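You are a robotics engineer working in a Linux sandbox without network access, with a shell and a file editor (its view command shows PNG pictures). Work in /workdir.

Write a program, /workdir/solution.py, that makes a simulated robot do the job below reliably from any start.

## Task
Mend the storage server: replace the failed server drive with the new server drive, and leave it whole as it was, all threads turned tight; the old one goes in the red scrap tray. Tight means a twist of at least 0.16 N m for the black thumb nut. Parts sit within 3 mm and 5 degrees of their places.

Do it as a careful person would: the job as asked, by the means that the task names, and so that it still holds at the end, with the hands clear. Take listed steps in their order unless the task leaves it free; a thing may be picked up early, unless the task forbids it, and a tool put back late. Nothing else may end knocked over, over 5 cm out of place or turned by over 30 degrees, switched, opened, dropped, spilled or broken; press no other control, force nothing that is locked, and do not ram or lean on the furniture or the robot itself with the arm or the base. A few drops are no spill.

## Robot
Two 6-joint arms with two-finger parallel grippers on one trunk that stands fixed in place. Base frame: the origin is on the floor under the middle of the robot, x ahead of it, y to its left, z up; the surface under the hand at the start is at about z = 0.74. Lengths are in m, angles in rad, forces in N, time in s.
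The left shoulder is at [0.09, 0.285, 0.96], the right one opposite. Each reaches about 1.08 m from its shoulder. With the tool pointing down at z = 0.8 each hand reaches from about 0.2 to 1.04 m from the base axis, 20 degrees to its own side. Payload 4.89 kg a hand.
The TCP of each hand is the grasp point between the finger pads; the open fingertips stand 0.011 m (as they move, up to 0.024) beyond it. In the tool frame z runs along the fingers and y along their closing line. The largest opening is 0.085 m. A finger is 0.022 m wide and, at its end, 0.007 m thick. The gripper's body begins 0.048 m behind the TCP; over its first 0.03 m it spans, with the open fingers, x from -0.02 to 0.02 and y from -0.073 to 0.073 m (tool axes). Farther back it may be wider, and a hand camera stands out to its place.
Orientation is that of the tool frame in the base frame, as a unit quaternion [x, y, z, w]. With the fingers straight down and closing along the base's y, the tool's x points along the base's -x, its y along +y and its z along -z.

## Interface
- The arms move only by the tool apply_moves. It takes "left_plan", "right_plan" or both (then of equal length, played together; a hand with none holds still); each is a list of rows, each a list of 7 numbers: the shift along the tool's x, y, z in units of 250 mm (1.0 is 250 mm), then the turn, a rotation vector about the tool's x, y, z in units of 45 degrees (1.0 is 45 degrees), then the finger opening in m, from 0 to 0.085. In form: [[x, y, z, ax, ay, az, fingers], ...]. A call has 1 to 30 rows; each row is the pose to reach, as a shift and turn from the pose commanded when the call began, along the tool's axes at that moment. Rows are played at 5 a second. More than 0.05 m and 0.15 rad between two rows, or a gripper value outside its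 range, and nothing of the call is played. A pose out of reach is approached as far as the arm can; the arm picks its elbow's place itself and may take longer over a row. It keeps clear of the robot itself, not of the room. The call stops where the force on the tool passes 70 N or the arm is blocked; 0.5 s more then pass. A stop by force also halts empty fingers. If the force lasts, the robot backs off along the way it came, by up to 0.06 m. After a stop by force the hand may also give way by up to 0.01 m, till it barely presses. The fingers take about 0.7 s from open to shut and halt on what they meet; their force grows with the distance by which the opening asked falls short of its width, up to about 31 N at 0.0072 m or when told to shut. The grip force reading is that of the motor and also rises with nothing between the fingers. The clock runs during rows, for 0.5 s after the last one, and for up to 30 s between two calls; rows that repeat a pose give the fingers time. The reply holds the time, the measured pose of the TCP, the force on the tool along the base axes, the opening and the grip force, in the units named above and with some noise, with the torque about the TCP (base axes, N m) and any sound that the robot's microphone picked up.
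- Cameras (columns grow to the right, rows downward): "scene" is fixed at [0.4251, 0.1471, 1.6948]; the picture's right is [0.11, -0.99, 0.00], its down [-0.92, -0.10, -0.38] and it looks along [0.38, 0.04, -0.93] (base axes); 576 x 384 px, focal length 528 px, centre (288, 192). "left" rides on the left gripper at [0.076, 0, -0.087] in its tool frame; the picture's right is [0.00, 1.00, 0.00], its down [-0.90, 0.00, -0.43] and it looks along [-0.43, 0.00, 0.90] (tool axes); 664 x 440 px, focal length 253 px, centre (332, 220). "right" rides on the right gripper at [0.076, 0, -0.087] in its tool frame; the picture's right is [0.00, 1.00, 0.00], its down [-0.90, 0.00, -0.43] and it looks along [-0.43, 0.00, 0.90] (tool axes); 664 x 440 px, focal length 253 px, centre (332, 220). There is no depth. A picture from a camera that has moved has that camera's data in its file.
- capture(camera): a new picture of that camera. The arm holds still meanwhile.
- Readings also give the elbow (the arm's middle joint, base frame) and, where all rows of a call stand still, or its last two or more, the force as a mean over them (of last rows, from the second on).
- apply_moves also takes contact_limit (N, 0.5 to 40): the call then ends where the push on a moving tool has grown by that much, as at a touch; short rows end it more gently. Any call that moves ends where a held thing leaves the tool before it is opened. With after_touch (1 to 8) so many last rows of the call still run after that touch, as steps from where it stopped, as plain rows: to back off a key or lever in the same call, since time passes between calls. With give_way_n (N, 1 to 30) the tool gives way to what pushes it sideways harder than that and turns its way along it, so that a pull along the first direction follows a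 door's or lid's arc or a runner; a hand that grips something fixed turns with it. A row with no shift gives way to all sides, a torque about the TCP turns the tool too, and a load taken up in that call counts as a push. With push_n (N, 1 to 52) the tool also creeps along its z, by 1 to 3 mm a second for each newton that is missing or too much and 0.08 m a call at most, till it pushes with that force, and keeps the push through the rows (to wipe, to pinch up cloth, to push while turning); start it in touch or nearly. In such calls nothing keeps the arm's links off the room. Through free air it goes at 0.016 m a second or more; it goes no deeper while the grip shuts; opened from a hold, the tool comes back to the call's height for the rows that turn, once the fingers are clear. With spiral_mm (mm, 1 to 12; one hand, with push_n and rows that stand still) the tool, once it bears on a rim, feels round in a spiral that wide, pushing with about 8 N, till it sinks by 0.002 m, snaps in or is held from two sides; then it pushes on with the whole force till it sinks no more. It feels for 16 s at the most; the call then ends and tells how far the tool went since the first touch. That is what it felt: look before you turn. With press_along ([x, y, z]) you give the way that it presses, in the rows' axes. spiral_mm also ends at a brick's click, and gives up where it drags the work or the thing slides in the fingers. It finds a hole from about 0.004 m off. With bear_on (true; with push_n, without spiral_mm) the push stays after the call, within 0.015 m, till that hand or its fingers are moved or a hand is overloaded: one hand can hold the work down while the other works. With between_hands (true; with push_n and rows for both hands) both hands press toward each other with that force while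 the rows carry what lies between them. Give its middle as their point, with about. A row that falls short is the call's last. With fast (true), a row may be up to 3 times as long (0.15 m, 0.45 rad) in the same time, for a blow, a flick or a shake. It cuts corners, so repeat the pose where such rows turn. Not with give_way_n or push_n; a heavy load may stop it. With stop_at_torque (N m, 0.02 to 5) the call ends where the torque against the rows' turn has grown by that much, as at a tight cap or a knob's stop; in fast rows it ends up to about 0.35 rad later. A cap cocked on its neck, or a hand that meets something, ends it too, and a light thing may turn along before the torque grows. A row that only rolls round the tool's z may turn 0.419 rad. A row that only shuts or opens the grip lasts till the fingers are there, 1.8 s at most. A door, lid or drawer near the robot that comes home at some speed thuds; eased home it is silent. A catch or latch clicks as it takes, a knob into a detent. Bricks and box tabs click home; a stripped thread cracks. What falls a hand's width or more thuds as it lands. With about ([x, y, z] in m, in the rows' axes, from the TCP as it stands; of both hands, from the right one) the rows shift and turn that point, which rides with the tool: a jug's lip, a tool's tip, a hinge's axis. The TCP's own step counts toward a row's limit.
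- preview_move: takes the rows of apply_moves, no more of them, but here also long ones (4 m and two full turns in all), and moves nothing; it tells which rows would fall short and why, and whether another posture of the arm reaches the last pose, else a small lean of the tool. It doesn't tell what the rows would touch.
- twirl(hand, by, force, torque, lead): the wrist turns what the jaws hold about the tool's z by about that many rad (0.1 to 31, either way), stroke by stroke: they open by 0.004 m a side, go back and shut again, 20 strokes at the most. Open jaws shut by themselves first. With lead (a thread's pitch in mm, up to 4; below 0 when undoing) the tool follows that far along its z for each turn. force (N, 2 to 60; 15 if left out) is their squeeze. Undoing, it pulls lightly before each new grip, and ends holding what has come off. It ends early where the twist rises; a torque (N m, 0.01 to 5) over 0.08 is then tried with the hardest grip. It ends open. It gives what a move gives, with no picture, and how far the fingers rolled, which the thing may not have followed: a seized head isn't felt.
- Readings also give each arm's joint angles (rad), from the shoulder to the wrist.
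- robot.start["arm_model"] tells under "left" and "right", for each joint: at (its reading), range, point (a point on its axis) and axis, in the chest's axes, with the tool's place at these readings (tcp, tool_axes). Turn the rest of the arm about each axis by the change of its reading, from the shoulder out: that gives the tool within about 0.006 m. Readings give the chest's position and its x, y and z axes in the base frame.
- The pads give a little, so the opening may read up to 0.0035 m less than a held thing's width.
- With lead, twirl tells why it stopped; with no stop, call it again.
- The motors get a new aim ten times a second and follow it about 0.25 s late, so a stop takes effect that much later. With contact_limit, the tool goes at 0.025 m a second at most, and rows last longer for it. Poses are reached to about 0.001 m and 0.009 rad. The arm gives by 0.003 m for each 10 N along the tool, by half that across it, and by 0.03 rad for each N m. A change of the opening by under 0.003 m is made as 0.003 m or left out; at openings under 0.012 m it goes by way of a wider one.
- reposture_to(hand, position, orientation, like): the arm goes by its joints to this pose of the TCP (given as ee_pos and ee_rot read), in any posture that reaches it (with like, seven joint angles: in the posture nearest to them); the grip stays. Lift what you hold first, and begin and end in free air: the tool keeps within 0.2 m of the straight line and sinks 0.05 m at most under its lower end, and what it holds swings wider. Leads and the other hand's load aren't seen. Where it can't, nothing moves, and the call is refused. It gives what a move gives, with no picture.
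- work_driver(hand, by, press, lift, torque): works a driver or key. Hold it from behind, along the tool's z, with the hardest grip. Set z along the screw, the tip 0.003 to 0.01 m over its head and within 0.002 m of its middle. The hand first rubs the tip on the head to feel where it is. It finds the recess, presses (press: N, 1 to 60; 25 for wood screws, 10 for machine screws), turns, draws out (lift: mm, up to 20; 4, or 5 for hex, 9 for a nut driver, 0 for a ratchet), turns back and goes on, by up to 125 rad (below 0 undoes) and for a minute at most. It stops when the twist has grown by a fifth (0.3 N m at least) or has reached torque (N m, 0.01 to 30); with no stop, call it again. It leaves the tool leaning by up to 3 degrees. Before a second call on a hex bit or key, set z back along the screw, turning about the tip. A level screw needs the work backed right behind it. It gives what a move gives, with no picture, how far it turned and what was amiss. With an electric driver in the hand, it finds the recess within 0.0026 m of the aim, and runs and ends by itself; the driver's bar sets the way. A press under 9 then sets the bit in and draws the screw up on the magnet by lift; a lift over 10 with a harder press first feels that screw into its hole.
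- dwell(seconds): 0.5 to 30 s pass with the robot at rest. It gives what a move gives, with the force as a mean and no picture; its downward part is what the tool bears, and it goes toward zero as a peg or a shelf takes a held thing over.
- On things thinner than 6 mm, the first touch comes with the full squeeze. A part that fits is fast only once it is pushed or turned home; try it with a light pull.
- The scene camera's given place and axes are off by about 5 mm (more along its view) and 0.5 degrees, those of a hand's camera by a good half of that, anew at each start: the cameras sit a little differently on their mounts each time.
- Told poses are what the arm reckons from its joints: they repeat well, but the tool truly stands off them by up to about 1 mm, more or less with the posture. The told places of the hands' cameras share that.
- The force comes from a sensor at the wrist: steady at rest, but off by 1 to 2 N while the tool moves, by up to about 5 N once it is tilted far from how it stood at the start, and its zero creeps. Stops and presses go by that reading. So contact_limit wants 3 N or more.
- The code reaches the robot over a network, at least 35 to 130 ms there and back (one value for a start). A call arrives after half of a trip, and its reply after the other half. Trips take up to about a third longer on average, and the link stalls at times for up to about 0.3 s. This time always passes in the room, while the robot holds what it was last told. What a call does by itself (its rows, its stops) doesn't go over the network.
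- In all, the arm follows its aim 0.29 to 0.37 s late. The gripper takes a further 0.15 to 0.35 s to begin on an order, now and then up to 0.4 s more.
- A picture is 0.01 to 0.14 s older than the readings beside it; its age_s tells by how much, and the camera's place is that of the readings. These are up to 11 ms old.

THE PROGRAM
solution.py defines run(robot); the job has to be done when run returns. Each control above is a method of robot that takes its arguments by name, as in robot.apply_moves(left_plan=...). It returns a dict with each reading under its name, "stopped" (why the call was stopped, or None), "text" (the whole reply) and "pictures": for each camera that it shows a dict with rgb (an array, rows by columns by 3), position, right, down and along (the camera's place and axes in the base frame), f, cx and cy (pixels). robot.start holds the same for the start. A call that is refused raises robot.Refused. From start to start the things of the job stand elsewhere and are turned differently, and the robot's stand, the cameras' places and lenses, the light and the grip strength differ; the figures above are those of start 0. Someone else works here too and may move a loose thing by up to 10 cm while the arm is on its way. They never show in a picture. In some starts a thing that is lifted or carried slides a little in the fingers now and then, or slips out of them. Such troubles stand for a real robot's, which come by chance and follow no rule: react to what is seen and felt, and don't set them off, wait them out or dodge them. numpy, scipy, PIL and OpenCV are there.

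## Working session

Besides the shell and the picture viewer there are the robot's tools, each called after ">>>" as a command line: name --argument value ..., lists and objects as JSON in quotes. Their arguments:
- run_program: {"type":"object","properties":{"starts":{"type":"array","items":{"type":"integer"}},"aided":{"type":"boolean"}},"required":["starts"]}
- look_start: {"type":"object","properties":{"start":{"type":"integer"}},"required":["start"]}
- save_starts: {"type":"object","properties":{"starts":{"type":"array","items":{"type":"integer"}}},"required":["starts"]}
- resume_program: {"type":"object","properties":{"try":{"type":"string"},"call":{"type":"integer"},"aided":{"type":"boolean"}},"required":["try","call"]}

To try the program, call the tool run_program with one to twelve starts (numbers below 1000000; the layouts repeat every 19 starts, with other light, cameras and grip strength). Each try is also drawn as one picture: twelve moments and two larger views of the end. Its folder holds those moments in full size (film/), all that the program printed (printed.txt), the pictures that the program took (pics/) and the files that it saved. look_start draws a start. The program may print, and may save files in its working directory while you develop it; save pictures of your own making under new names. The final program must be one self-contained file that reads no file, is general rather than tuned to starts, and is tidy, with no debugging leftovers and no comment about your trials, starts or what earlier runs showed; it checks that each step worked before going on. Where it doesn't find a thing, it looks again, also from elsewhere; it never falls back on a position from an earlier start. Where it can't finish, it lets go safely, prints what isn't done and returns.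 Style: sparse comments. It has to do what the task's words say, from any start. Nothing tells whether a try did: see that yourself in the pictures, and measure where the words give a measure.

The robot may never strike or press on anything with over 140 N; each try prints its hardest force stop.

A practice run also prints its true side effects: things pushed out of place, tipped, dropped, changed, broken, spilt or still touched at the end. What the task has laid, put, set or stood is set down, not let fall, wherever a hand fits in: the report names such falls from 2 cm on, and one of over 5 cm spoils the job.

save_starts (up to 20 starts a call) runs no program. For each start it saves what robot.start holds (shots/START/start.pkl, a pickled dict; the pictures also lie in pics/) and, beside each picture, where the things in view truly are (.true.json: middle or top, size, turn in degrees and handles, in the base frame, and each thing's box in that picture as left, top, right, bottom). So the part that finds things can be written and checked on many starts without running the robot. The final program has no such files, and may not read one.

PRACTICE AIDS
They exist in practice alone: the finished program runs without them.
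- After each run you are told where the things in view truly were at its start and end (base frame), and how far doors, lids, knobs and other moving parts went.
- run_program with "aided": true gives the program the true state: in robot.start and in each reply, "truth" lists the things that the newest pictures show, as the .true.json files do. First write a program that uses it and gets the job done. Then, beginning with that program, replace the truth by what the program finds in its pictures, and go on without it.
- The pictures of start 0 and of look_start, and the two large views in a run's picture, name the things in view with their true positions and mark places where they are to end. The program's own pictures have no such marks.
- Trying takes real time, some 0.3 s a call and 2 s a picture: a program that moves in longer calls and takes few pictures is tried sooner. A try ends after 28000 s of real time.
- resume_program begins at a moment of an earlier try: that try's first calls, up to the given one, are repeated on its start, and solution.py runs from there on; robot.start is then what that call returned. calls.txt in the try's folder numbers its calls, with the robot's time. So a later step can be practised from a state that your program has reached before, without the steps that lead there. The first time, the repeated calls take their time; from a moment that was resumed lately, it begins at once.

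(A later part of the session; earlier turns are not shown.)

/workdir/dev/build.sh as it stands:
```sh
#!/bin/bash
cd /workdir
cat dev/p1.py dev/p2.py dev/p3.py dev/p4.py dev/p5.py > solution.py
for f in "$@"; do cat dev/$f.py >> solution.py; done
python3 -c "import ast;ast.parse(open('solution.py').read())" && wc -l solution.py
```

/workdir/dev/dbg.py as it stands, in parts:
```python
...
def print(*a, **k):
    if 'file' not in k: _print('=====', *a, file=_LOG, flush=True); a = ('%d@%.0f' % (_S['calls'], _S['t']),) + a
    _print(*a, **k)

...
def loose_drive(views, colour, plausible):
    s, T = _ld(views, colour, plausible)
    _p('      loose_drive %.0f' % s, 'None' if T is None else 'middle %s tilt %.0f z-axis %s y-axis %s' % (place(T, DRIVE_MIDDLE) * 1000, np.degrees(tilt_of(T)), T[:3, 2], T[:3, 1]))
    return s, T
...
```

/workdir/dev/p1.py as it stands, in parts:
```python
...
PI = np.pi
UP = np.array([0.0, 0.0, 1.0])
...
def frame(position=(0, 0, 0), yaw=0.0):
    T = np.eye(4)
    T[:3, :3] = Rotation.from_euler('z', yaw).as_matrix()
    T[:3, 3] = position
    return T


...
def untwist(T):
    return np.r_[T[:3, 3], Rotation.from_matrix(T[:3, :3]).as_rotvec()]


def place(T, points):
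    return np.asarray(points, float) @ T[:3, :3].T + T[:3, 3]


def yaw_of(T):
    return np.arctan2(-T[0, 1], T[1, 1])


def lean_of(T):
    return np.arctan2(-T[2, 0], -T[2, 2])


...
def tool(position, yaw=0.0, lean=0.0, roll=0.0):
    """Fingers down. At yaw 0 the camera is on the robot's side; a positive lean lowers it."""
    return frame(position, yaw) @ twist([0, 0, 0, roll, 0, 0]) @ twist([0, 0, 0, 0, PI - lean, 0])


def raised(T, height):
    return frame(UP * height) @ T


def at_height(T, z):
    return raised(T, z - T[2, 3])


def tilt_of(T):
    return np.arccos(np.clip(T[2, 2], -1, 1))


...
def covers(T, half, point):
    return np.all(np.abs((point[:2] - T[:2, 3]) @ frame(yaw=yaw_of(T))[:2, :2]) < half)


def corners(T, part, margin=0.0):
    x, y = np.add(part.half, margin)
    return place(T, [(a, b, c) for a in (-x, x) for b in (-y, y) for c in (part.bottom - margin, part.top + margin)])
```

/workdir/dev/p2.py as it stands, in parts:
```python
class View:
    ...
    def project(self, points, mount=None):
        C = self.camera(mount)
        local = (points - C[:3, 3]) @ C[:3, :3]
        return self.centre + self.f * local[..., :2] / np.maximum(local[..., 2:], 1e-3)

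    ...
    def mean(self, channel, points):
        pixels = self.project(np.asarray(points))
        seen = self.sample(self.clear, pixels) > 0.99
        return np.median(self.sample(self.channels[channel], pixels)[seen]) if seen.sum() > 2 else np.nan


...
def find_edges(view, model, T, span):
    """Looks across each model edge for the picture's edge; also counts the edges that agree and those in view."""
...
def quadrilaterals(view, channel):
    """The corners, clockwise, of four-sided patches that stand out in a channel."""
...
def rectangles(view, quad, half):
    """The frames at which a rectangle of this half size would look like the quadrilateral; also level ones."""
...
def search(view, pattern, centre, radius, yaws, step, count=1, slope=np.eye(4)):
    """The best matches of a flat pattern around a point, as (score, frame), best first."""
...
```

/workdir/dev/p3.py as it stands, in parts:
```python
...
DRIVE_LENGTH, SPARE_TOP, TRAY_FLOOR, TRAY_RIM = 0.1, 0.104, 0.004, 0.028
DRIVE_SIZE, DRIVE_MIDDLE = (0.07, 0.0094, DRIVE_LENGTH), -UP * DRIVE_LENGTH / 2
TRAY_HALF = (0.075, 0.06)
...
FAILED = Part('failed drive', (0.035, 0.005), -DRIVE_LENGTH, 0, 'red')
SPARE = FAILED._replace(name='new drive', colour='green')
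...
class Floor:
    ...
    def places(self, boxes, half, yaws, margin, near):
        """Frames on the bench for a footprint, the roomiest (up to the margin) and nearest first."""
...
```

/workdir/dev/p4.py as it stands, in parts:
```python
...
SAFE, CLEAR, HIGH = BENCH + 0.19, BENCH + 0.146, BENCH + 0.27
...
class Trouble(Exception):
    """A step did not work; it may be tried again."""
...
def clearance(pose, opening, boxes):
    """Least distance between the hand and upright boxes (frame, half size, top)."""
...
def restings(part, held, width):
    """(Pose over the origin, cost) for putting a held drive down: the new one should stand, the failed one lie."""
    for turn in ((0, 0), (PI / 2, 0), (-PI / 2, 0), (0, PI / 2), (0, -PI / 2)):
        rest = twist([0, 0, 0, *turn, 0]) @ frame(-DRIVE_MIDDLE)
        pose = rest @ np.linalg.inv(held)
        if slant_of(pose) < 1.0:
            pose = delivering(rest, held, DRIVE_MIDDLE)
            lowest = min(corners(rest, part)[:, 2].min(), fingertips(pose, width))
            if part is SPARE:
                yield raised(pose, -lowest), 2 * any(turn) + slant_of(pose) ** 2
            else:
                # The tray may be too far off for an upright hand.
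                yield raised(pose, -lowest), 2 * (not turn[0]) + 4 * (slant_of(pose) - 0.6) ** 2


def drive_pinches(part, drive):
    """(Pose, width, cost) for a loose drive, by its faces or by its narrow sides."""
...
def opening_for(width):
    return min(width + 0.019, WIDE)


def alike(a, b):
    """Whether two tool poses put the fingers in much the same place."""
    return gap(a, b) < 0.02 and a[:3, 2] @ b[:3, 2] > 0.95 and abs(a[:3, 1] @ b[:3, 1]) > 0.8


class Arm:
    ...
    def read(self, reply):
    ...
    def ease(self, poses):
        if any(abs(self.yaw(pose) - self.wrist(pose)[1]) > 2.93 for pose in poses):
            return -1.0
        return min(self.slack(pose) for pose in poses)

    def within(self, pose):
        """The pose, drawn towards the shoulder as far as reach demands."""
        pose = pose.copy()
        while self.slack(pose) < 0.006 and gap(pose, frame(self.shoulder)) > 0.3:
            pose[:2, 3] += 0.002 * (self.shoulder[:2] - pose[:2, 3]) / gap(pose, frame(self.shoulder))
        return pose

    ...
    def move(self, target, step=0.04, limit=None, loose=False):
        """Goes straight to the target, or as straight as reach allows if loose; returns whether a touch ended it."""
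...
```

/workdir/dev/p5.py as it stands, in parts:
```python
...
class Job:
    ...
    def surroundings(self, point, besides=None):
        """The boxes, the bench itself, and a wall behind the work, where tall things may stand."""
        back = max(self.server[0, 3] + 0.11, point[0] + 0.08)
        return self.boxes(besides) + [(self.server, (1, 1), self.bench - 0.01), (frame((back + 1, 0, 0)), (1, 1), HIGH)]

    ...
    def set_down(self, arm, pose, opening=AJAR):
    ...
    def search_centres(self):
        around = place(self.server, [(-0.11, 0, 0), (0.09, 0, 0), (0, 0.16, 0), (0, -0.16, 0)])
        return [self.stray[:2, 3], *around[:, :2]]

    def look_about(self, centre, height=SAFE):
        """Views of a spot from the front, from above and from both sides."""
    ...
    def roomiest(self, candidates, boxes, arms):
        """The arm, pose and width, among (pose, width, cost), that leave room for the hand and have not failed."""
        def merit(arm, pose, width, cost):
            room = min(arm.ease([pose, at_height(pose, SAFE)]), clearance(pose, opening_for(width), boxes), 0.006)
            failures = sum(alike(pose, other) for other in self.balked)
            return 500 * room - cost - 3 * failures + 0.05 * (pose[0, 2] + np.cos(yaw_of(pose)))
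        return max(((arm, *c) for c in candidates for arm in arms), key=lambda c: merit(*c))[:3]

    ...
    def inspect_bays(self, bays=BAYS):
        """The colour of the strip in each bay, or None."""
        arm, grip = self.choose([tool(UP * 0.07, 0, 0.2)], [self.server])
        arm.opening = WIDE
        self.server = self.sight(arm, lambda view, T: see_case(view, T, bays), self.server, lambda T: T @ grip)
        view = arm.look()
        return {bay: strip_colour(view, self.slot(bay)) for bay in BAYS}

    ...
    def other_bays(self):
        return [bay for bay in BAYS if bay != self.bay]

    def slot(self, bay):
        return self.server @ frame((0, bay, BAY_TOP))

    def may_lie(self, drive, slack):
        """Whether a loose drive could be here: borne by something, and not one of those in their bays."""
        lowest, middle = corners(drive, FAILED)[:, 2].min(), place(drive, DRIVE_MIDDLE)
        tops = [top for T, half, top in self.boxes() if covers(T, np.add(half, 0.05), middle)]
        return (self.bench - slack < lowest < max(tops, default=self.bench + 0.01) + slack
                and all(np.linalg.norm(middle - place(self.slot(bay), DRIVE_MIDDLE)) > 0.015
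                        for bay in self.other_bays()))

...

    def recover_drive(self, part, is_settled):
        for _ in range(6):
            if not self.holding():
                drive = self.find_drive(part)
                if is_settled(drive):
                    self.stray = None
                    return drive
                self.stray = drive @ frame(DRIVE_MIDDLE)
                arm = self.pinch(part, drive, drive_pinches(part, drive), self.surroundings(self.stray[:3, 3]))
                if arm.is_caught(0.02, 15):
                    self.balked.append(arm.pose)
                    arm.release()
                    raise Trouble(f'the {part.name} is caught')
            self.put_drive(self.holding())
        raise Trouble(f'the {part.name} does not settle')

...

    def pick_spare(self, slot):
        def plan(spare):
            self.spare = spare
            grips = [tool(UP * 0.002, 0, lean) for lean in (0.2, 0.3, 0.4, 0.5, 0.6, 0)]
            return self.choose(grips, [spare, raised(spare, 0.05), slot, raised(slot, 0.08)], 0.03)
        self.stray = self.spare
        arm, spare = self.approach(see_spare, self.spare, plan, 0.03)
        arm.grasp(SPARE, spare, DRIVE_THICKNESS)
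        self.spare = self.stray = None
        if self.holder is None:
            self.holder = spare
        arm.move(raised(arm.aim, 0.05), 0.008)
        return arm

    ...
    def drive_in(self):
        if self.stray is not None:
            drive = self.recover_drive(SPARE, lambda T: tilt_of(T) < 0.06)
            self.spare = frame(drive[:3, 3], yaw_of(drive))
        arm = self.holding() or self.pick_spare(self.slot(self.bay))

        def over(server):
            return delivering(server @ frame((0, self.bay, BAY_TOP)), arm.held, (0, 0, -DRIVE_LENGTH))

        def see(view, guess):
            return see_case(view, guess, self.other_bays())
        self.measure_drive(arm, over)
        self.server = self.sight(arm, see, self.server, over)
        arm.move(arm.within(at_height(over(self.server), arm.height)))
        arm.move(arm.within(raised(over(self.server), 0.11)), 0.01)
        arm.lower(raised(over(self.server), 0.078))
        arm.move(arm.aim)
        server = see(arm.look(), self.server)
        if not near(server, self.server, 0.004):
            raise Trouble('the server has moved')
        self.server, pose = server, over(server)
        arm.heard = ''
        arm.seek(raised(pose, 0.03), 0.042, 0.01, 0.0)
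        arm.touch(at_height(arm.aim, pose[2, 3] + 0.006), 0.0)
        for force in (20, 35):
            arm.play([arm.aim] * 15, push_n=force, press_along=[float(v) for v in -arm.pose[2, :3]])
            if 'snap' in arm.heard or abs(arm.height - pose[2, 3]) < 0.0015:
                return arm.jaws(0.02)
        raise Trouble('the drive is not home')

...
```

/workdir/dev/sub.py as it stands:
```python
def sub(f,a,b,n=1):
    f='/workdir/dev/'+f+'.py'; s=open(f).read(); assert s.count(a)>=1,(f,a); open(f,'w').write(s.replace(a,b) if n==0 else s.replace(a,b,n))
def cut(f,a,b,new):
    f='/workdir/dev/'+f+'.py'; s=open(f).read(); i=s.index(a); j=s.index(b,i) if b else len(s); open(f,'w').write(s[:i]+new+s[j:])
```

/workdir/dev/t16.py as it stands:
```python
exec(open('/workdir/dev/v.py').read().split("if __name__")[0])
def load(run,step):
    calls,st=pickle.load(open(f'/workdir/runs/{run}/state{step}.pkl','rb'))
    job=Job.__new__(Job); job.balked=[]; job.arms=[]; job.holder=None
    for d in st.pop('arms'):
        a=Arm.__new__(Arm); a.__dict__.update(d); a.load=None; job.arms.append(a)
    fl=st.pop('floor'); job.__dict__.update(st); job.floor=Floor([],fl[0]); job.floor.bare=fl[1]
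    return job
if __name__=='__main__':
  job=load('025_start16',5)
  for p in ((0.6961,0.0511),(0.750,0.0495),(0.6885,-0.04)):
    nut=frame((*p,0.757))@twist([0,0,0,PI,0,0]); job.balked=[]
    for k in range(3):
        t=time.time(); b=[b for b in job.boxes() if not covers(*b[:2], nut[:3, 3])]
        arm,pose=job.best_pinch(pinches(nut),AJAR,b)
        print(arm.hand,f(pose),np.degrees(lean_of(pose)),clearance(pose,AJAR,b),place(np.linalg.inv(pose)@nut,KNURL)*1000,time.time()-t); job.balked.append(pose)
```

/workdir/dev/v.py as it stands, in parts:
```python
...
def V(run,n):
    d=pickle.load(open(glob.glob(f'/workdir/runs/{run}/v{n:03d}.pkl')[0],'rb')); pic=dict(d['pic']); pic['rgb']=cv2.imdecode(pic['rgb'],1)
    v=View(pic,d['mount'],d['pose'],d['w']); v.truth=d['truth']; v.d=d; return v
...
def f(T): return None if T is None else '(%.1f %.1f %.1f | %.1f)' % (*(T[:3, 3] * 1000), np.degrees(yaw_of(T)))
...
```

```bash
cd /workdir/dev; ./build.sh >/dev/null; cat v.py | head -40; cat > t22.py <<'EOF'
exec(open('/workdir/dev/t16.py').read().split("if __name__=='__main__':\n  job")[0])
job=load('035_start70',10)
job.holder,job.spare=job.spare,None
print(f(job.server),f(job.holder),f(job.tray),f(job.hood),[f(n) for n in job.nuts.values()])
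views=[V('035_start70',n) for n in range(59,63)]
views=[v[0] if isinstance(v,tuple) else v for v in views]
s,d=loose_drive(views,'green',job.may_lie); print(s,d)
c=list(drive_pinches(SPARE,d)); b=job.surroundings(place(d,DRIVE_MIDDLE))
for pose,w,cost in sorted(c,key=lambda c:c[2])[:14]:
    print(f(pose),'ln %.0f'%np.degrees(lean_of(pose)),w,'cost %.2f'%cost,'room %.1f'%(1000*clearance(pose,opening_for(w),b)),[round(a.ease([pose]),3) for a in job.arms])
EOF
python3 t22.py
```

```text
import pickle,sys,time,glob
exec(''.join(open(f'/workdir/dev/p{i}.py').read() for i in (1,2,3,4,5)))
sys.path.insert(0,'/workdir/dev'); from mont import mont
np.set_printoptions(precision=2,suppress=True,linewidth=170)
def V(run,n):
    d=pickle.load(open(glob.glob(f'/workdir/runs/{run}/v{n:03d}.pkl')[0],'rb')); pic=dict(d['pic']); pic['rgb']=cv2.imdecode(pic['rgb'],1)
    v=View(pic,d['mount'],d['pose'],d['w']); v.truth=d['truth']; v.d=d; return v
def overlay(v,models=(),z=2,gain=1.0):
    im=v.rgb*gain; im[v.clear<0.5]=im[v.clear<0.5]*0.7+[0,0,70]
    im=cv2.resize(np.clip(im,0,255).astype(np.uint8),None,fx=z,fy=z,interpolation=cv2.INTER_CUBIC)
    for E,T in models:
        for u in v.project(place(T,[e[0] for e in E])): cv2.circle(im,tuple(int(a) for a in np.round((u+0.5)*z-0.5)),1,(255,255,0),-1)
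    return im
def f(T): return None if T is None else '(%.1f %.1f %.1f | %.1f)' % (*(T[:3, 3] * 1000), np.degrees(yaw_of(T)))
if __name__=='__main__' and len(sys.argv)>2:
    ims=[]
    for a in sys.argv[3:]:
        run,ns=a.split(':')
        ims+=[V(run,int(n)).rgb.astype(np.uint8) for n in ns.split(',')]
    mont(ims,'/workdir/tmp/a.png',int(sys.argv[1]),float(sys.argv[2]))
(723.1 64.9 857.0 | 0.7) (741.0 210.2 843.0 | 4.0) (739.4 -123.8 767.0 | -0.2) (594.0 62.6 787.0 | 0.5) ['(622.9 193.2 739.0 | 0.0)', '(613.2 -67.0 739.0 | -0.0)']
92.56 [[ 1.   -0.01  0.01  0.53]
 [ 0.01 -0.01 -1.    0.17]
 [ 0.01  1.   -0.01  0.74]
 [ 0.    0.    0.    1.  ]]
(533.5 217.2 758.7 | 90.6) ln 46 0.07 cost 1.56 room -20.9 [np.float64(0.318), np.float64(0.249)]
(533.5 217.2 758.7 | -89.4) ln -46 0.07 cost 1.56 room -3.0 [np.float64(0.318), np.float64(0.249)]
(533.7 197.2 758.7 | 90.6) ln 46 0.07 cost 1.62 room -20.9 [np.float64(0.304), np.float64(0.264)]
(533.7 197.2 758.7 | -89.4) ln -46 0.07 cost 1.62 room -3.0 [np.float64(0.304), np.float64(0.264)]
(533.9 179.2 758.7 | 90.6) ln 46 0.07 cost 1.69 room -21.0 [np.float64(0.291), np.float64(0.277)]
(533.9 179.2 758.7 | -89.4) ln -46 0.07 cost 1.69 room -13.4 [np.float64(0.291), np.float64(0.277)]
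(533.4 222.1 755.8 | 90.6) ln 1 0.07 cost 2.14 room 6.4 [np.float64(0.421), np.float64(0.133)]
(533.4 222.1 755.8 | -89.4) ln -1 0.07 cost 2.14 room 6.4 [np.float64(0.421), np.float64(0.133)]
(533.2 242.1 755.8 | 90.6) ln 1 0.07 cost 2.19 room 6.4 [np.float64(0.429), np.float64(0.117)]
(533.2 242.1 755.8 | -89.4) ln -1 0.07 cost 2.19 room 6.4 [np.float64(0.429), np.float64(0.117)]
(533.6 202.1 755.8 | 90.6) ln 1 0.07 cost 2.20 room 6.4 [np.float64(0.412), np.float64(0.149)]
(533.6 202.1 755.8 | -89.4) ln -1 0.07 cost 2.20 room 6.4 [np.float64(0.412), np.float64(0.149)]
(533.0 260.1 755.8 | 90.6) ln 1 0.07 cost 2.24 room 6.4 [np.float64(0.435), np.float64(0.102)]
(533.0 260.1 755.8 | -89.4) ln -1 0.07 cost 2.24 room 6.4 [np.float64(0.435), np.float64(0.102)]
```

```bash
cd /workdir/dev; cat > /tmp/e.py <<'EOF'
from sub import *
cut('p5','    def may_lie(self','    def recover_drive(','''    def may_lie(self, part, drive, slack):
        """Whether this drive could be here: borne by something, and not where one of the others is."""
        lowest, middle = corners(drive, part)[:, 2].min(), place(drive, DRIVE_MIDDLE)
        tops = [top for T, half, top in self.boxes() if covers(T, np.add(half, 0.05), middle)]
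        other = (self.tray, TRAY_HALF) if part is SPARE else (self.spare, (0.03, 0.015))
        return (self.bench - slack < lowest < max(tops, default=self.bench + 0.01) + slack
                and not covers(*other, middle)
                and all(np.linalg.norm(middle - place(self.slot(bay), DRIVE_MIDDLE)) > 0.015
                        for bay in self.other_bays()))

    def find_drive(self, part):
        for centre in self.search_centres():
            views = self.look_about(centre, HIGH)
            score, drive = loose_drive(views, part.colour, partial(self.may_lie, part))
            if score > 18:
                height = max(SAFE, corners(drive, part)[:, 2].max() + 0.08)
                views += self.look_about(place(drive, DRIVE_MIDDLE)[:2], height)
                score, drive = loose_drive(views, part.colour, partial(self.may_lie, part))
            if score > 55:
                return drive
            if self.inspect_bays(self.other_bays())[self.bay] == part.colour:
                return self.slot(self.bay)
        raise Trouble(f'the {part.name} is not to be seen')

    def put_drive(self, arm):
        """Puts a drive down from whatever grip: the failed one in the tray, the new one with room for the next grip."""
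        if arm.load is FAILED:
            spots, yaws = [raised(self.tray, TRAY_FLOOR - TRAY_RIM)], (-PI / 2, PI / 2)
        else:
            spots = self.floor.places(self.boxes(), (0.04, 0.04), [yaw_of(self.server)], 0.05, self.server[:3, 3])
            spots, yaws = list(spots)[:100:5], np.arange(-3, 5) * PI / 4
        boxes = self.surroundings(spots[0][:3, 3], spots[0])
        candidates = []
        for pose, cost in restings(arm.load, arm.held, arm.width):
            sequels = sorted(drive_pinches(SPARE, pose @ arm.held), key=lambda c: c[2])[:2] if arm.load is SPARE else []
            for (rank, spot), yaw in product(enumerate(spots), yaws):
                station = spot @ frame(yaw=yaw)
                room = max((arm.room(station @ sequel, width, boxes) for sequel, width, _ in sequels), default=0)
                candidates.append((station @ pose, arm.width, cost + 0.05 * rank + 0.2 * abs(yaw) - 200 * room))
        _, pose, width = self.roomiest(candidates, boxes, [arm])
        self.set_down(arm, pose, opening_for(width))
        self.stray = pose @ arm.held @ frame(DRIVE_MIDDLE)
        arm.move(arm.aim @ frame((0, 0, -0.035)), 0.01)

''')
sub('p5','''            room = min(arm.ease([pose, at_height(pose, SAFE)]), clearance(pose, opening_for(width), boxes), 0.006)
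            failures = sum(alike(pose, other) for other in self.balked)
            return 500 * room - cost - 3 * failures + 0.05 * (pose[0, 2] + np.cos(yaw_of(pose)))''','''            cost += 3 * sum(alike(pose, other) for other in self.balked)
            return 500 * arm.room(pose, width, boxes) - cost + 0.05 * (pose[0, 2] + np.cos(yaw_of(pose)))''')
sub('p4','''    def within(self, pose):''','''    def room(self, pose, width, boxes):
        """What reach and obstacles leave to spare for a grip of this width, up to what is enough."""
        return min(self.ease([pose, at_height(pose, SAFE)]), clearance(pose, opening_for(width), boxes), 0.006)

    def within(self, pose):''')
sub('p4','2 * any(turn) + slant_of','4 * any(turn) + slant_of')
sub('p5','''            drive = self.recover_drive(SPARE, lambda T: tilt_of(T) < 0.06)''','''            drive = self.recover_drive(SPARE, self.stands_free)''')
sub('p5','''    def pick_spare(self, slot):''','''    def stands_free(self, drive):
        return tilt_of(drive) < 0.06 and clearance(drive @ tool(UP * 0.002, 0, 0.2), 0.03, self.boxes(drive)) > 0.004

    def pick_spare(self, slot):''')
EOF
PYTHONPATH=. python3 /tmp/e.py; ./build.sh
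cat > t23.py <<'EOF'
exec(open('/workdir/dev/t16.py').read().split("if __name__=='__main__':\n  job")[0])
import re
run,lo,hi=sys.argv[1],int(sys.argv[2]),int(sys.argv[3])
looks=[];step=0;passes=[]
for l in open(f'/workdir/runs/{run}/log.txt'):
    m=re.search(r'===== step (\d+)',l)
    if m: step=int(m[1])
    m=re.search(r'LOOK v(\d+)',l)
    if m: looks.append(int(m[1]))
    if 'loose_drive' in l and lo<=int(l.split()[0])<=hi: passes.append((int(l.split()[0]),step,looks[-4:]))
prev=None
for call,step,ns in passes:
    job=load(run,step); part=FAILED if step==9 else SPARE
    if step==10: job.holder,job.spare=job.spare,None
    views=[V(run,n) for n in ns]
    high=views[0].tool[2,3]>1.005
    if not high: views=prev+views
    prev=views
    tr=[t for v in views for t in v.truth if 'centre' in t and t['name']==('failed server drive' if step==9 else 'server drive') and (step==9 or abs(t['centre'][2]-0.8)>0.0005)]
    t=time.time(); s,T=loose_drive(views,part.colour,partial(job.may_lie,part))
    e=None if T is None or not tr else np.linalg.norm(place(T,DRIVE_MIDDLE)-tr[0]['centre'])*1000
    print(run,call,part.name,len(views),'score %.0f'%s,'err',e and round(e,1),'tilt',T is not None and round(np.degrees(tilt_of(T))),tr[0]['tilt'] if tr else None,'dist %.0f'%(1000*np.linalg.norm(views[-2].tool[:2,3]-tr[0]['centre'][:2])) if tr else '','%.0fs'%(time.time()-t),flush=True)
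EOF
export OMP_NUM_THREADS=1 OPENBLAS_NUM_THREADS=1; (timeout 560 python3 t23.py 035_start71 0 230 > /tmp/o1; timeout 200 python3 t23.py 035_start70 0 240 >> /tmp/o1) & (timeout 280 python3 t23.py 035_start72 0 225 > /tmp/o2;  timeout 280 python3 t23.py 035_start69 0 360 >> /tmp/o2) ; wait; cat /tmp/o1 /tmp/o2
```

```text
1762 solution.py
035_start71 124 failed drive 4 score 3 err 428.8 tilt 140 37 dist 61 7s
035_start71 133 failed drive 8 score 13 err 465.1 tilt 99 37 dist 173 17s
035_start71 146 failed drive 4 score 4 err 760.6 tilt 48 37 dist 59 9s
035_start71 155 failed drive 8 score 6 err 725.1 tilt 128 37 dist 173 18s
035_start71 168 failed drive 4 score 7 err 440.1 tilt 92 37 dist 98 9s
035_start71 177 failed drive 8 score 7 err 666.7 tilt 56 37 dist 173 17s
035_start71 190 failed drive 4 score 12 err 537.6 tilt 86 37 dist 153 9s
035_start71 199 failed drive 8 score 17 err 405.1 tilt 94 37 dist 170 20s
035_start71 212 failed drive 4 score 49 err 2.0 tilt 36 37 dist 159 8s
035_start71 221 failed drive 8 score 63 err 1.4 tilt 37 37 dist 71 15s
035_start70 126 failed drive 4 score 40 err 1.6 tilt 4 4 dist 65 8s
035_start70 135 failed drive 8 score 77 err 1.5 tilt 4 4 dist 69 18s
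035_start70 162 failed drive 4 score 125 err 0.8 tilt 91 90 dist 70 7s
035_start70 171 failed drive 8 score 258 err 0.8 tilt 91 90 dist 70 15s
035_start70 199 new drive 4 score 66 err 1.8 tilt 110 109 dist 124 6s
035_start70 208 new drive 8 score 116 err 1.7 tilt 110 109 dist 68 13s
035_start70 230 new drive 4 score 96 err 2.0 tilt 90 90 dist 69 6s
035_start70 239 new drive 8 score 189 err 1.9 tilt 91 90 dist 68 13s
035_start72 127 failed drive 4 score 23 err 2.0 tilt 2 0 dist 71 9s
035_start72 136 failed drive 8 score 21 err 1.8 tilt 2 0 dist 70 20s
035_start72 189 new drive 4 score 53 err 1.2 tilt 0 0 dist 71 8s
035_start72 198 new drive 8 score 45 err 1.1 tilt 0 0 dist 319 14s
035_start72 210 new drive 4 score 50 err 1.2 tilt 0 0 dist 105 8s
035_start72 219 new drive 8 score 96 err 0.9 tilt 0 0 dist 71 17s
035_start69 147 new drive 4 score 59 err 0.8 tilt 53 53 dist 16 8s
035_start69 156 new drive 8 score 68 err 0.6 tilt 54 53 dist 287 17s
035_start69 179 new drive 4 score 94 err 1.1 tilt 55 56 dist 130 7s
035_start69 188 new drive 8 score 164 err 1.1 tilt 55 56 dist 1 13s
035_start69 217 new drive 4 score 102 err 1.2 tilt 1 0 dist 1 6s
035_start69 226 new drive 8 score 216 err 1.2 tilt 0 0 dist 1 13s
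035_start69 249 new drive 4 score 58 err 226.5 tilt 1 81 dist 75 9s
035_start69 258 new drive 8 score 69 err 1.9 tilt 80 81 dist 227 16s
035_start69 270 new drive 4 score 7 err 274.6 tilt 31 81 dist 226 6s
035_start69 282 new drive 4 score 3 err 141.8 tilt 131 81 dist 293 6s
035_start69 294 new drive 4 score 20 err 371.1 tilt 157 81 dist 111 7s
035_start69 303 new drive 8 score 5 err 616.9 tilt 111 81 dist 370 13s
035_start69 316 new drive 4 score 11 err 229.3 tilt 146 81 dist 401 6s
035_start69 325 new drive 8 score 45 err 227.8 tilt 0 81 dist 223 12s
035_start69 337 new drive 4 score 13 err 277.4 tilt 8 81 dist 75 8s
035_start69 350 new drive 4 score 55 err 2.4 tilt 81 81 dist 225 6s
035_start69 359 new drive 8 score 100 err 1.7 tilt 80 81 dist 24 14s
```

```bash
cd /workdir; grep -n "LOOK" runs/035_start71/log.txt | sed -n 26,30p; python3 dev/v.py 2 1.2 035_start71:26,27,28,29
```

```text
155: 118  599    LOOK v026 failed_drive(666 -94 830|27 tilt 37)
157: 120  602    LOOK v027 
159: 122  605    LOOK v028 
161: 124  609    LOOK v029 
165: 127  625    LOOK v030 
```

View /workdir/tmp/a.png

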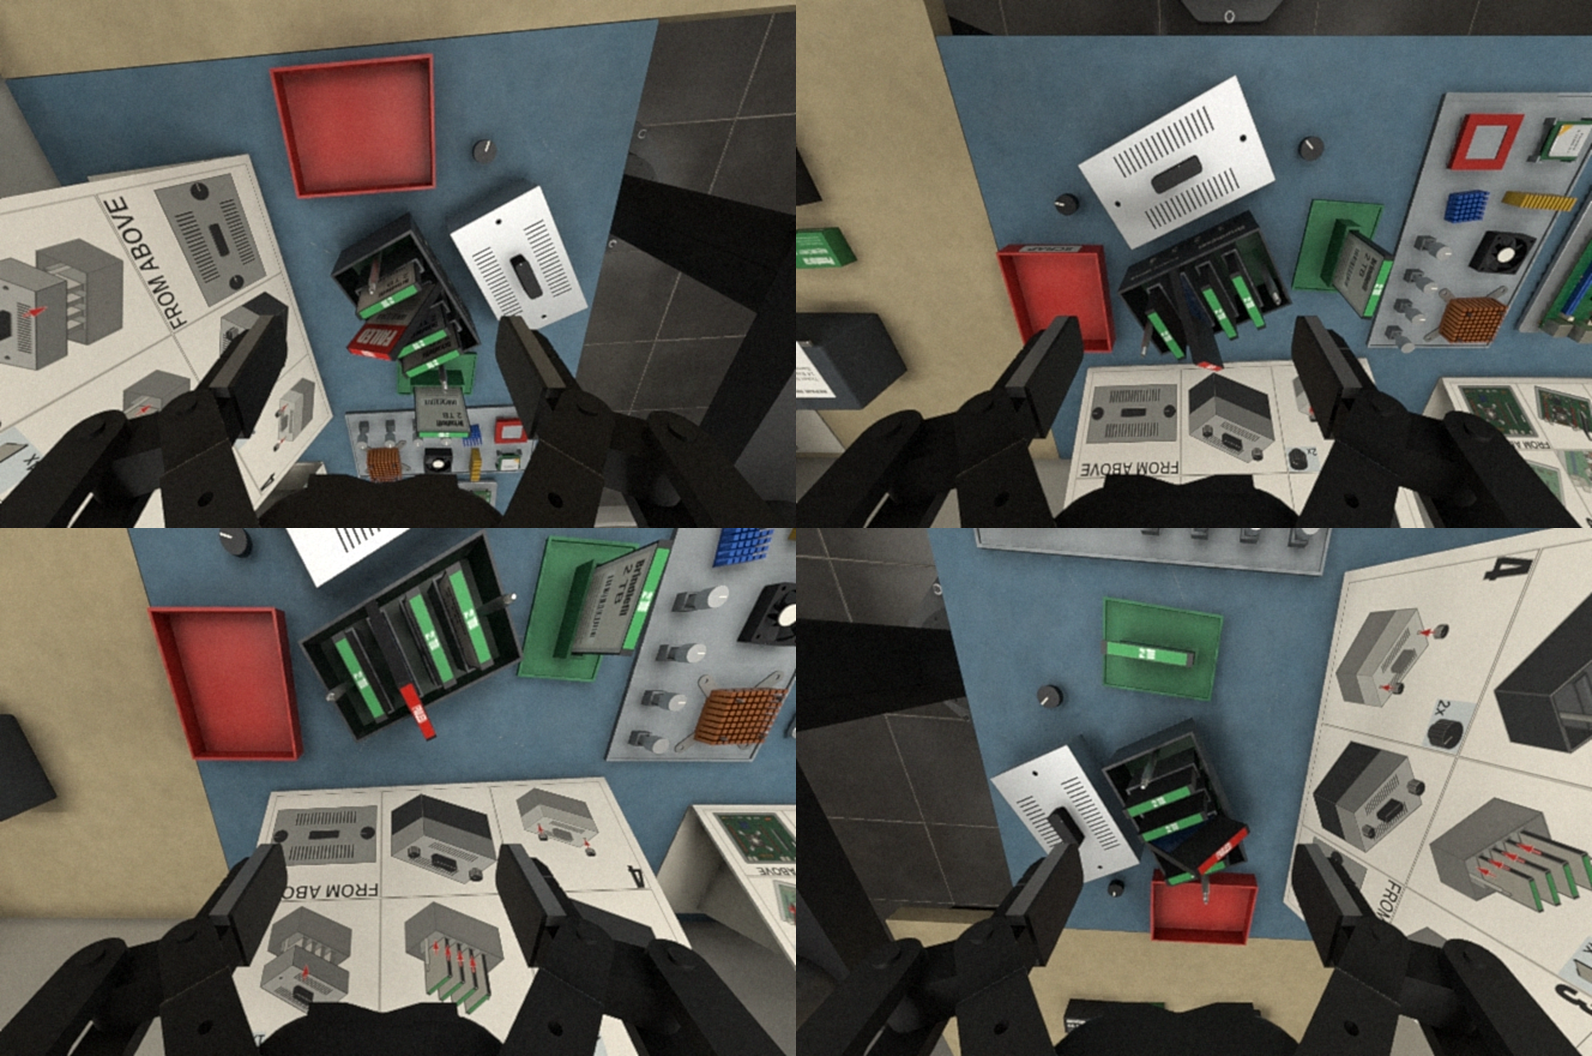

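```bash
cd /workdir/dev; cat > t24.py <<'EOF'
exec(open('/workdir/dev/t16.py').read().split("if __name__=='__main__':\n  job")[0])
run='035_start71'; job=load(run,9); part=FAILED
import re
s,T0=loose_drive([V(run,n) for n in range(62,66)],'red',partial(job.may_lie,part)); print(s,f(T0))
model=partial(drive_edges,'red')
for first in (26,36,46):
  views=[V(run,n) for n in range(first,first+4)]
  def score(T, span=0.001):
        found = [find_edges(view, model, T, span) for view in views]
        return sum((len(match[0]) + good) / 2 - 0.36 * seen for match, good, seen in found)
  print('true score',score(T0),score(T0,0.004),views[0].tool[2,3])
  for v in views:
    u=v.project(T0[None,:3,3])[0]
    for ch in ('red','lit'):
      for q in quadrilaterals(v,ch):
        if np.linalg.norm(q.mean(0)-u)<8:
            out=[]
            for T in rectangles(v,q,(0.0302,0.0042)):
                d=np.linalg.inv(T0)@T
                out.append('%.0fmm %.0fdeg s%.0f'%(1000*np.linalg.norm(d[:3,3]),np.degrees(np.linalg.norm(untwist(d)[3:])),score(T,0.004)))
            print('  ',ch,q.round(0).tolist(),out)
    print('  --')
EOF
grep -n "LOOK\|loose" ../runs/035_start71/log.txt | sed -n 26,85p | awk '{printf "%s %s | ", $4,$5}'; echo; python3 t24.py
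```

```text
r jaws<break_loose<unscrew | r move<break_loose<unscrew | r move<break_loose<unscrew | r jaws<break_loose<unscrew | r move<break_loose<unscrew | r move<break_loose<unscrew | LOOK v018 | LOOK v019 | LOOK v020 | LOOK v021 | LOOK v022 | LOOK v023 | LOOK v024 | LOOK v025 | LOOK v026 | LOOK v027 | LOOK v028 | LOOK v029 | loose_drive 39 | LOOK v030 | LOOK v031 | LOOK v032 | LOOK v033 | loose_drive 7 | LOOK v034 | LOOK v035 | LOOK v036 | LOOK v037 | LOOK v038 | LOOK v039 | loose_drive 33 | LOOK v040 | LOOK v041 | LOOK v042 | LOOK v043 | loose_drive 21 | LOOK v044 | LOOK v045 | LOOK v046 | LOOK v047 | LOOK v048 | LOOK v049 | loose_drive 41 | LOOK v050 | LOOK v051 | LOOK v052 | LOOK v053 | loose_drive 17 | LOOK v054 | LOOK v055 | LOOK v056 | LOOK v057 | LOOK v058 | LOOK v059 | loose_drive 23 | LOOK v060 | LOOK v061 | LOOK v062 | LOOK v063 | loose_drive 11 | 
18.32 (701.7 376.4 772.9 | -3.6)
true score -4.54 -1.54 1.0094
  --
  --
  --
  --
true score -6.56 -6.06 1.0099
  --
  --
  --
  --
true score -1.7799999999999994 1.2200000000000006 1.0103
  --
  --
  --
  --
```

```bash
cd /workdir/dev; sed -i 's/range(62,66)/range(66,70)/' t24.py; python3 t24.py
```

```text
48.940000000000005 (693.9 -80.6 868.7 | 26.0)
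true score 4.76 22.259999999999998 1.0094
   lit [[291.0, 290.0], [324.0, 290.0], [325.0, 299.0], [295.0, 295.0]] ['29mm 174deg s-47', '45mm 169deg s-56', '29mm 16deg s-42', '45mm 134deg s-43']
   lit [[292.0, 290.0], [321.0, 294.0], [324.0, 299.0], [296.0, 295.0]] ['34mm 180deg s-67', '34mm 179deg s-39', '34mm 138deg s-46', '34mm 1deg s-32']
  --
  --
   red [[342.0, 128.0], [363.0, 170.0], [356.0, 176.0], [333.0, 136.0]] ['12mm 19deg s-18', '19mm 100deg s-39', '106mm 37deg s-57', '12mm 178deg s-32', '19mm 165deg s-43', '106mm 176deg s-60']
   lit [[341.0, 129.0], [363.0, 170.0], [357.0, 175.0], [333.0, 135.0]] ['37mm 19deg s-35', '32mm 88deg s-61', '108mm 37deg s-47', '37mm 178deg s-41', '32mm 166deg s-71', '108mm 175deg s-52']
  --
   red [[374.0, 249.0], [376.0, 256.0], [337.0, 290.0], [334.0, 282.0]] ['42mm 170deg s-32', '46mm 180deg s-34', '4mm 157deg s-47', '42mm 16deg s-30', '46mm 94deg s-55', '4mm 43deg s-35']
   lit [[374.0, 251.0], [375.0, 255.0], [338.0, 288.0], [336.0, 282.0]] ['13mm 180deg s-44', '10mm 176deg s-38', '15mm 156deg s-38', '13mm 12deg s-38', '10mm 98deg s-57', '15mm 44deg s-20']
  --
true score -6.3199999999999985 1.6800000000000015 1.0099
  --
  --
   red [[370.0, 246.0], [380.0, 244.0], [389.0, 262.0], [381.0, 263.0]] ['19mm 12deg s-17', '28mm 144deg s-12', '163mm 99deg s1', '165mm 161deg s-8', '19mm 178deg s-19', '28mm 168deg s-12', '163mm 166deg s1', '165mm 83deg s-6']
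   lit [[371.0, 247.0], [378.0, 244.0], [389.0, 261.0], [381.0, 262.0]] ['4mm 6deg s-9', '3mm 142deg s-16', '157mm 161deg s-8', '161mm 102deg s1', '4mm 179deg s-26', '3mm 175deg s-17', '157mm 80deg s-9', '161mm 166deg s1']
  --
   red [[474.0, 226.0], [476.0, 235.0], [444.0, 267.0], [443.0, 258.0]] ['57mm 170deg s-23', '57mm 180deg s-22', '57mm 13deg s-17', '57mm 129deg s-26']
   lit [[475.0, 228.0], [475.0, 236.0], [444.0, 266.0], [444.0, 259.0]] ['21mm 176deg s-20', '23mm 173deg s-28', '21mm 129deg s-31', '23mm 9deg s-25']
  --
true score 25.44 42.94 1.0103
   lit [[397.0, 252.0], [355.0, 254.0], [349.0, 249.0], [393.0, 246.0]] ['20mm 12deg s-44', '23mm 117deg s-36', '20mm 172deg s-51', '23mm 174deg s-56']
  --
   red [[277.0, 243.0], [288.0, 240.0], [312.0, 258.0], [305.0, 261.0]] ['46mm 8deg s-22', '52mm 135deg s-39', '46mm 175deg s-27', '52mm 177deg s-30']
   red [[278.0, 244.0], [286.0, 240.0], [312.0, 258.0], [304.0, 260.0]] ['28mm 6deg s-15', '33mm 134deg s-40', '28mm 176deg s-25', '33mm 177deg s-36']
   lit [[278.0, 243.0], [287.0, 241.0], [312.0, 257.0], [304.0, 260.0]] ['27mm 7deg s-14', '27mm 134deg s-34', '27mm 176deg s-22', '27mm 176deg s-32']
  --
   lit [[261.0, 99.0], [269.0, 94.0], [307.0, 147.0], [297.0, 149.0]] ['2mm 11deg s1', '5mm 80deg s-52', '53mm 37deg s-49', '2mm 179deg s-8', '5mm 174deg s-40', '53mm 173deg s-49']
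   lit [[262.0, 99.0], [272.0, 95.0], [306.0, 147.0], [297.0, 148.0]] ['10mm 22deg s-39', '14mm 88deg s-48', '62mm 37deg s-48', '10mm 176deg s-34', '14mm 166deg s-31', '62mm 175deg s-51']
   lit [[263.0, 99.0], [273.0, 97.0], [306.0, 147.0], [297.0, 148.0]] ['3mm 25deg s-22', '6mm 89deg s-55', '69mm 37deg s-46', '3mm 177deg s-23', '6mm 164deg s-43', '69mm 175deg s-48']
  --
  --
```

```bash
cd /workdir; python3 - <<'EOF'
import glob,re
for p in sorted(glob.glob('runs/*/log.txt')):
    L=open(p).read().split('\n'); g=None
    for i,l in enumerate(L):
        m=re.match(r'\s*(\d+)\s+(\d+) [lr] (\S+) \(([-\d.]+) ([-\d.]+) ([-\d.]+)',l)
        if not m: continue
        if 'grasp' in m[3] or m[3].startswith('twirl'): g=m
        if 'left the tool' in l and g:
            d=[float(m[k])-float(g[k]) for k in (4,5,6)]
            print(p.split('/')[1],m[1],m[3][:40],'| since',g[3][:30],'dt',int(m[2])-int(g[2]),'dxy %.0f dz %.0f'%((d[0]**2+d[1]**2)**.5,d[2]), re.search(r'row \d+',l)[0])
EOF
```

```text
015_start8 145 move<rise<travel | since jaws<grasp<hood_on dt 1 dxy 1 dz 99 row 5
020_start35 89 move<lower<set_down | since jaws<grasp<pinch_nut dt 13 dxy 27 dz 75 row 22
020_start35 137 move<rise<travel | since jaws<grasp<pinch_nut dt 4 dxy 0 dz 124 row 7
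020_start37 112 move<lower<set_down | since jaws<grasp<pinch_nut dt 9 dxy 19 dz 145 row 4
022_start67 151 move<pick_hood<hood_on | since jaws<grasp<pick_hood dt 3 dxy 1 dz 20 row 11
022_start68 59 move<lower<set_down | since twirl<unscrew<nut_off dt 11 dxy 98 dz -19 row 14
022_start68 568 move<lower<set_down | since jaws<grasp<pinch_nut dt 9 dxy 22 dz 147 row 4
023_start3 82 move<travel<set_down | since jaws<grasp<pick_hood dt 6 dxy 87 dz 77 row 5
024_start14 63 move<lower<set_down | since twirl<unscrew<nut_off dt 15 dxy 148 dz -54 row 22
025_start10 42 move<travel<set_down | since twirl<unscrew<nut_off dt 8 dxy 122 dz 35 row 19
025_start13 140 move<pick_spare<drive_in | since jaws<grasp<pick_spare dt 2 dxy 0 dz 38 row 6
025_start15 65 move<lower<set_down | since twirl<unscrew<nut_off dt 18 dxy 233 dz -79 row 7
025_start15 114 move<rise<travel | since jaws<grasp<pinch_nut dt 4 dxy 1 dz 100 row 5
025_start16 43 move<travel<set_down | since twirl<unscrew<nut_off dt 11 dxy 105 dz 34 row 10
033_start81 53 move<travel<set_down | since twirl<unscrew<nut_off dt 6 dxy 43 dz 32 row 10
033_start81 216 move<travel<measure_drive | since jaws<grasp<pick_spare dt 6 dxy 129 dz 142 row 6
035_start70 341 move<is_caught<recover_drive | since jaws<grasp<pinch dt 2 dxy 0 dz 19 row 11
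035_start70 497 move<rise<travel | since jaws<grasp<pinch dt 6 dxy 1 dz 173 row 10
035_start70 620 move<rise<travel | since jaws<grasp<pinch dt 4 dxy 0 dz 107 row 5
035_start70 808 move<rise<travel | since jaws<grasp<pinch dt 5 dxy 1 dz 174 row 9
035_start70 1545 move<lower<set_down | since jaws<grasp<pinch dt 15 dxy 1 dz 34 row 14
```

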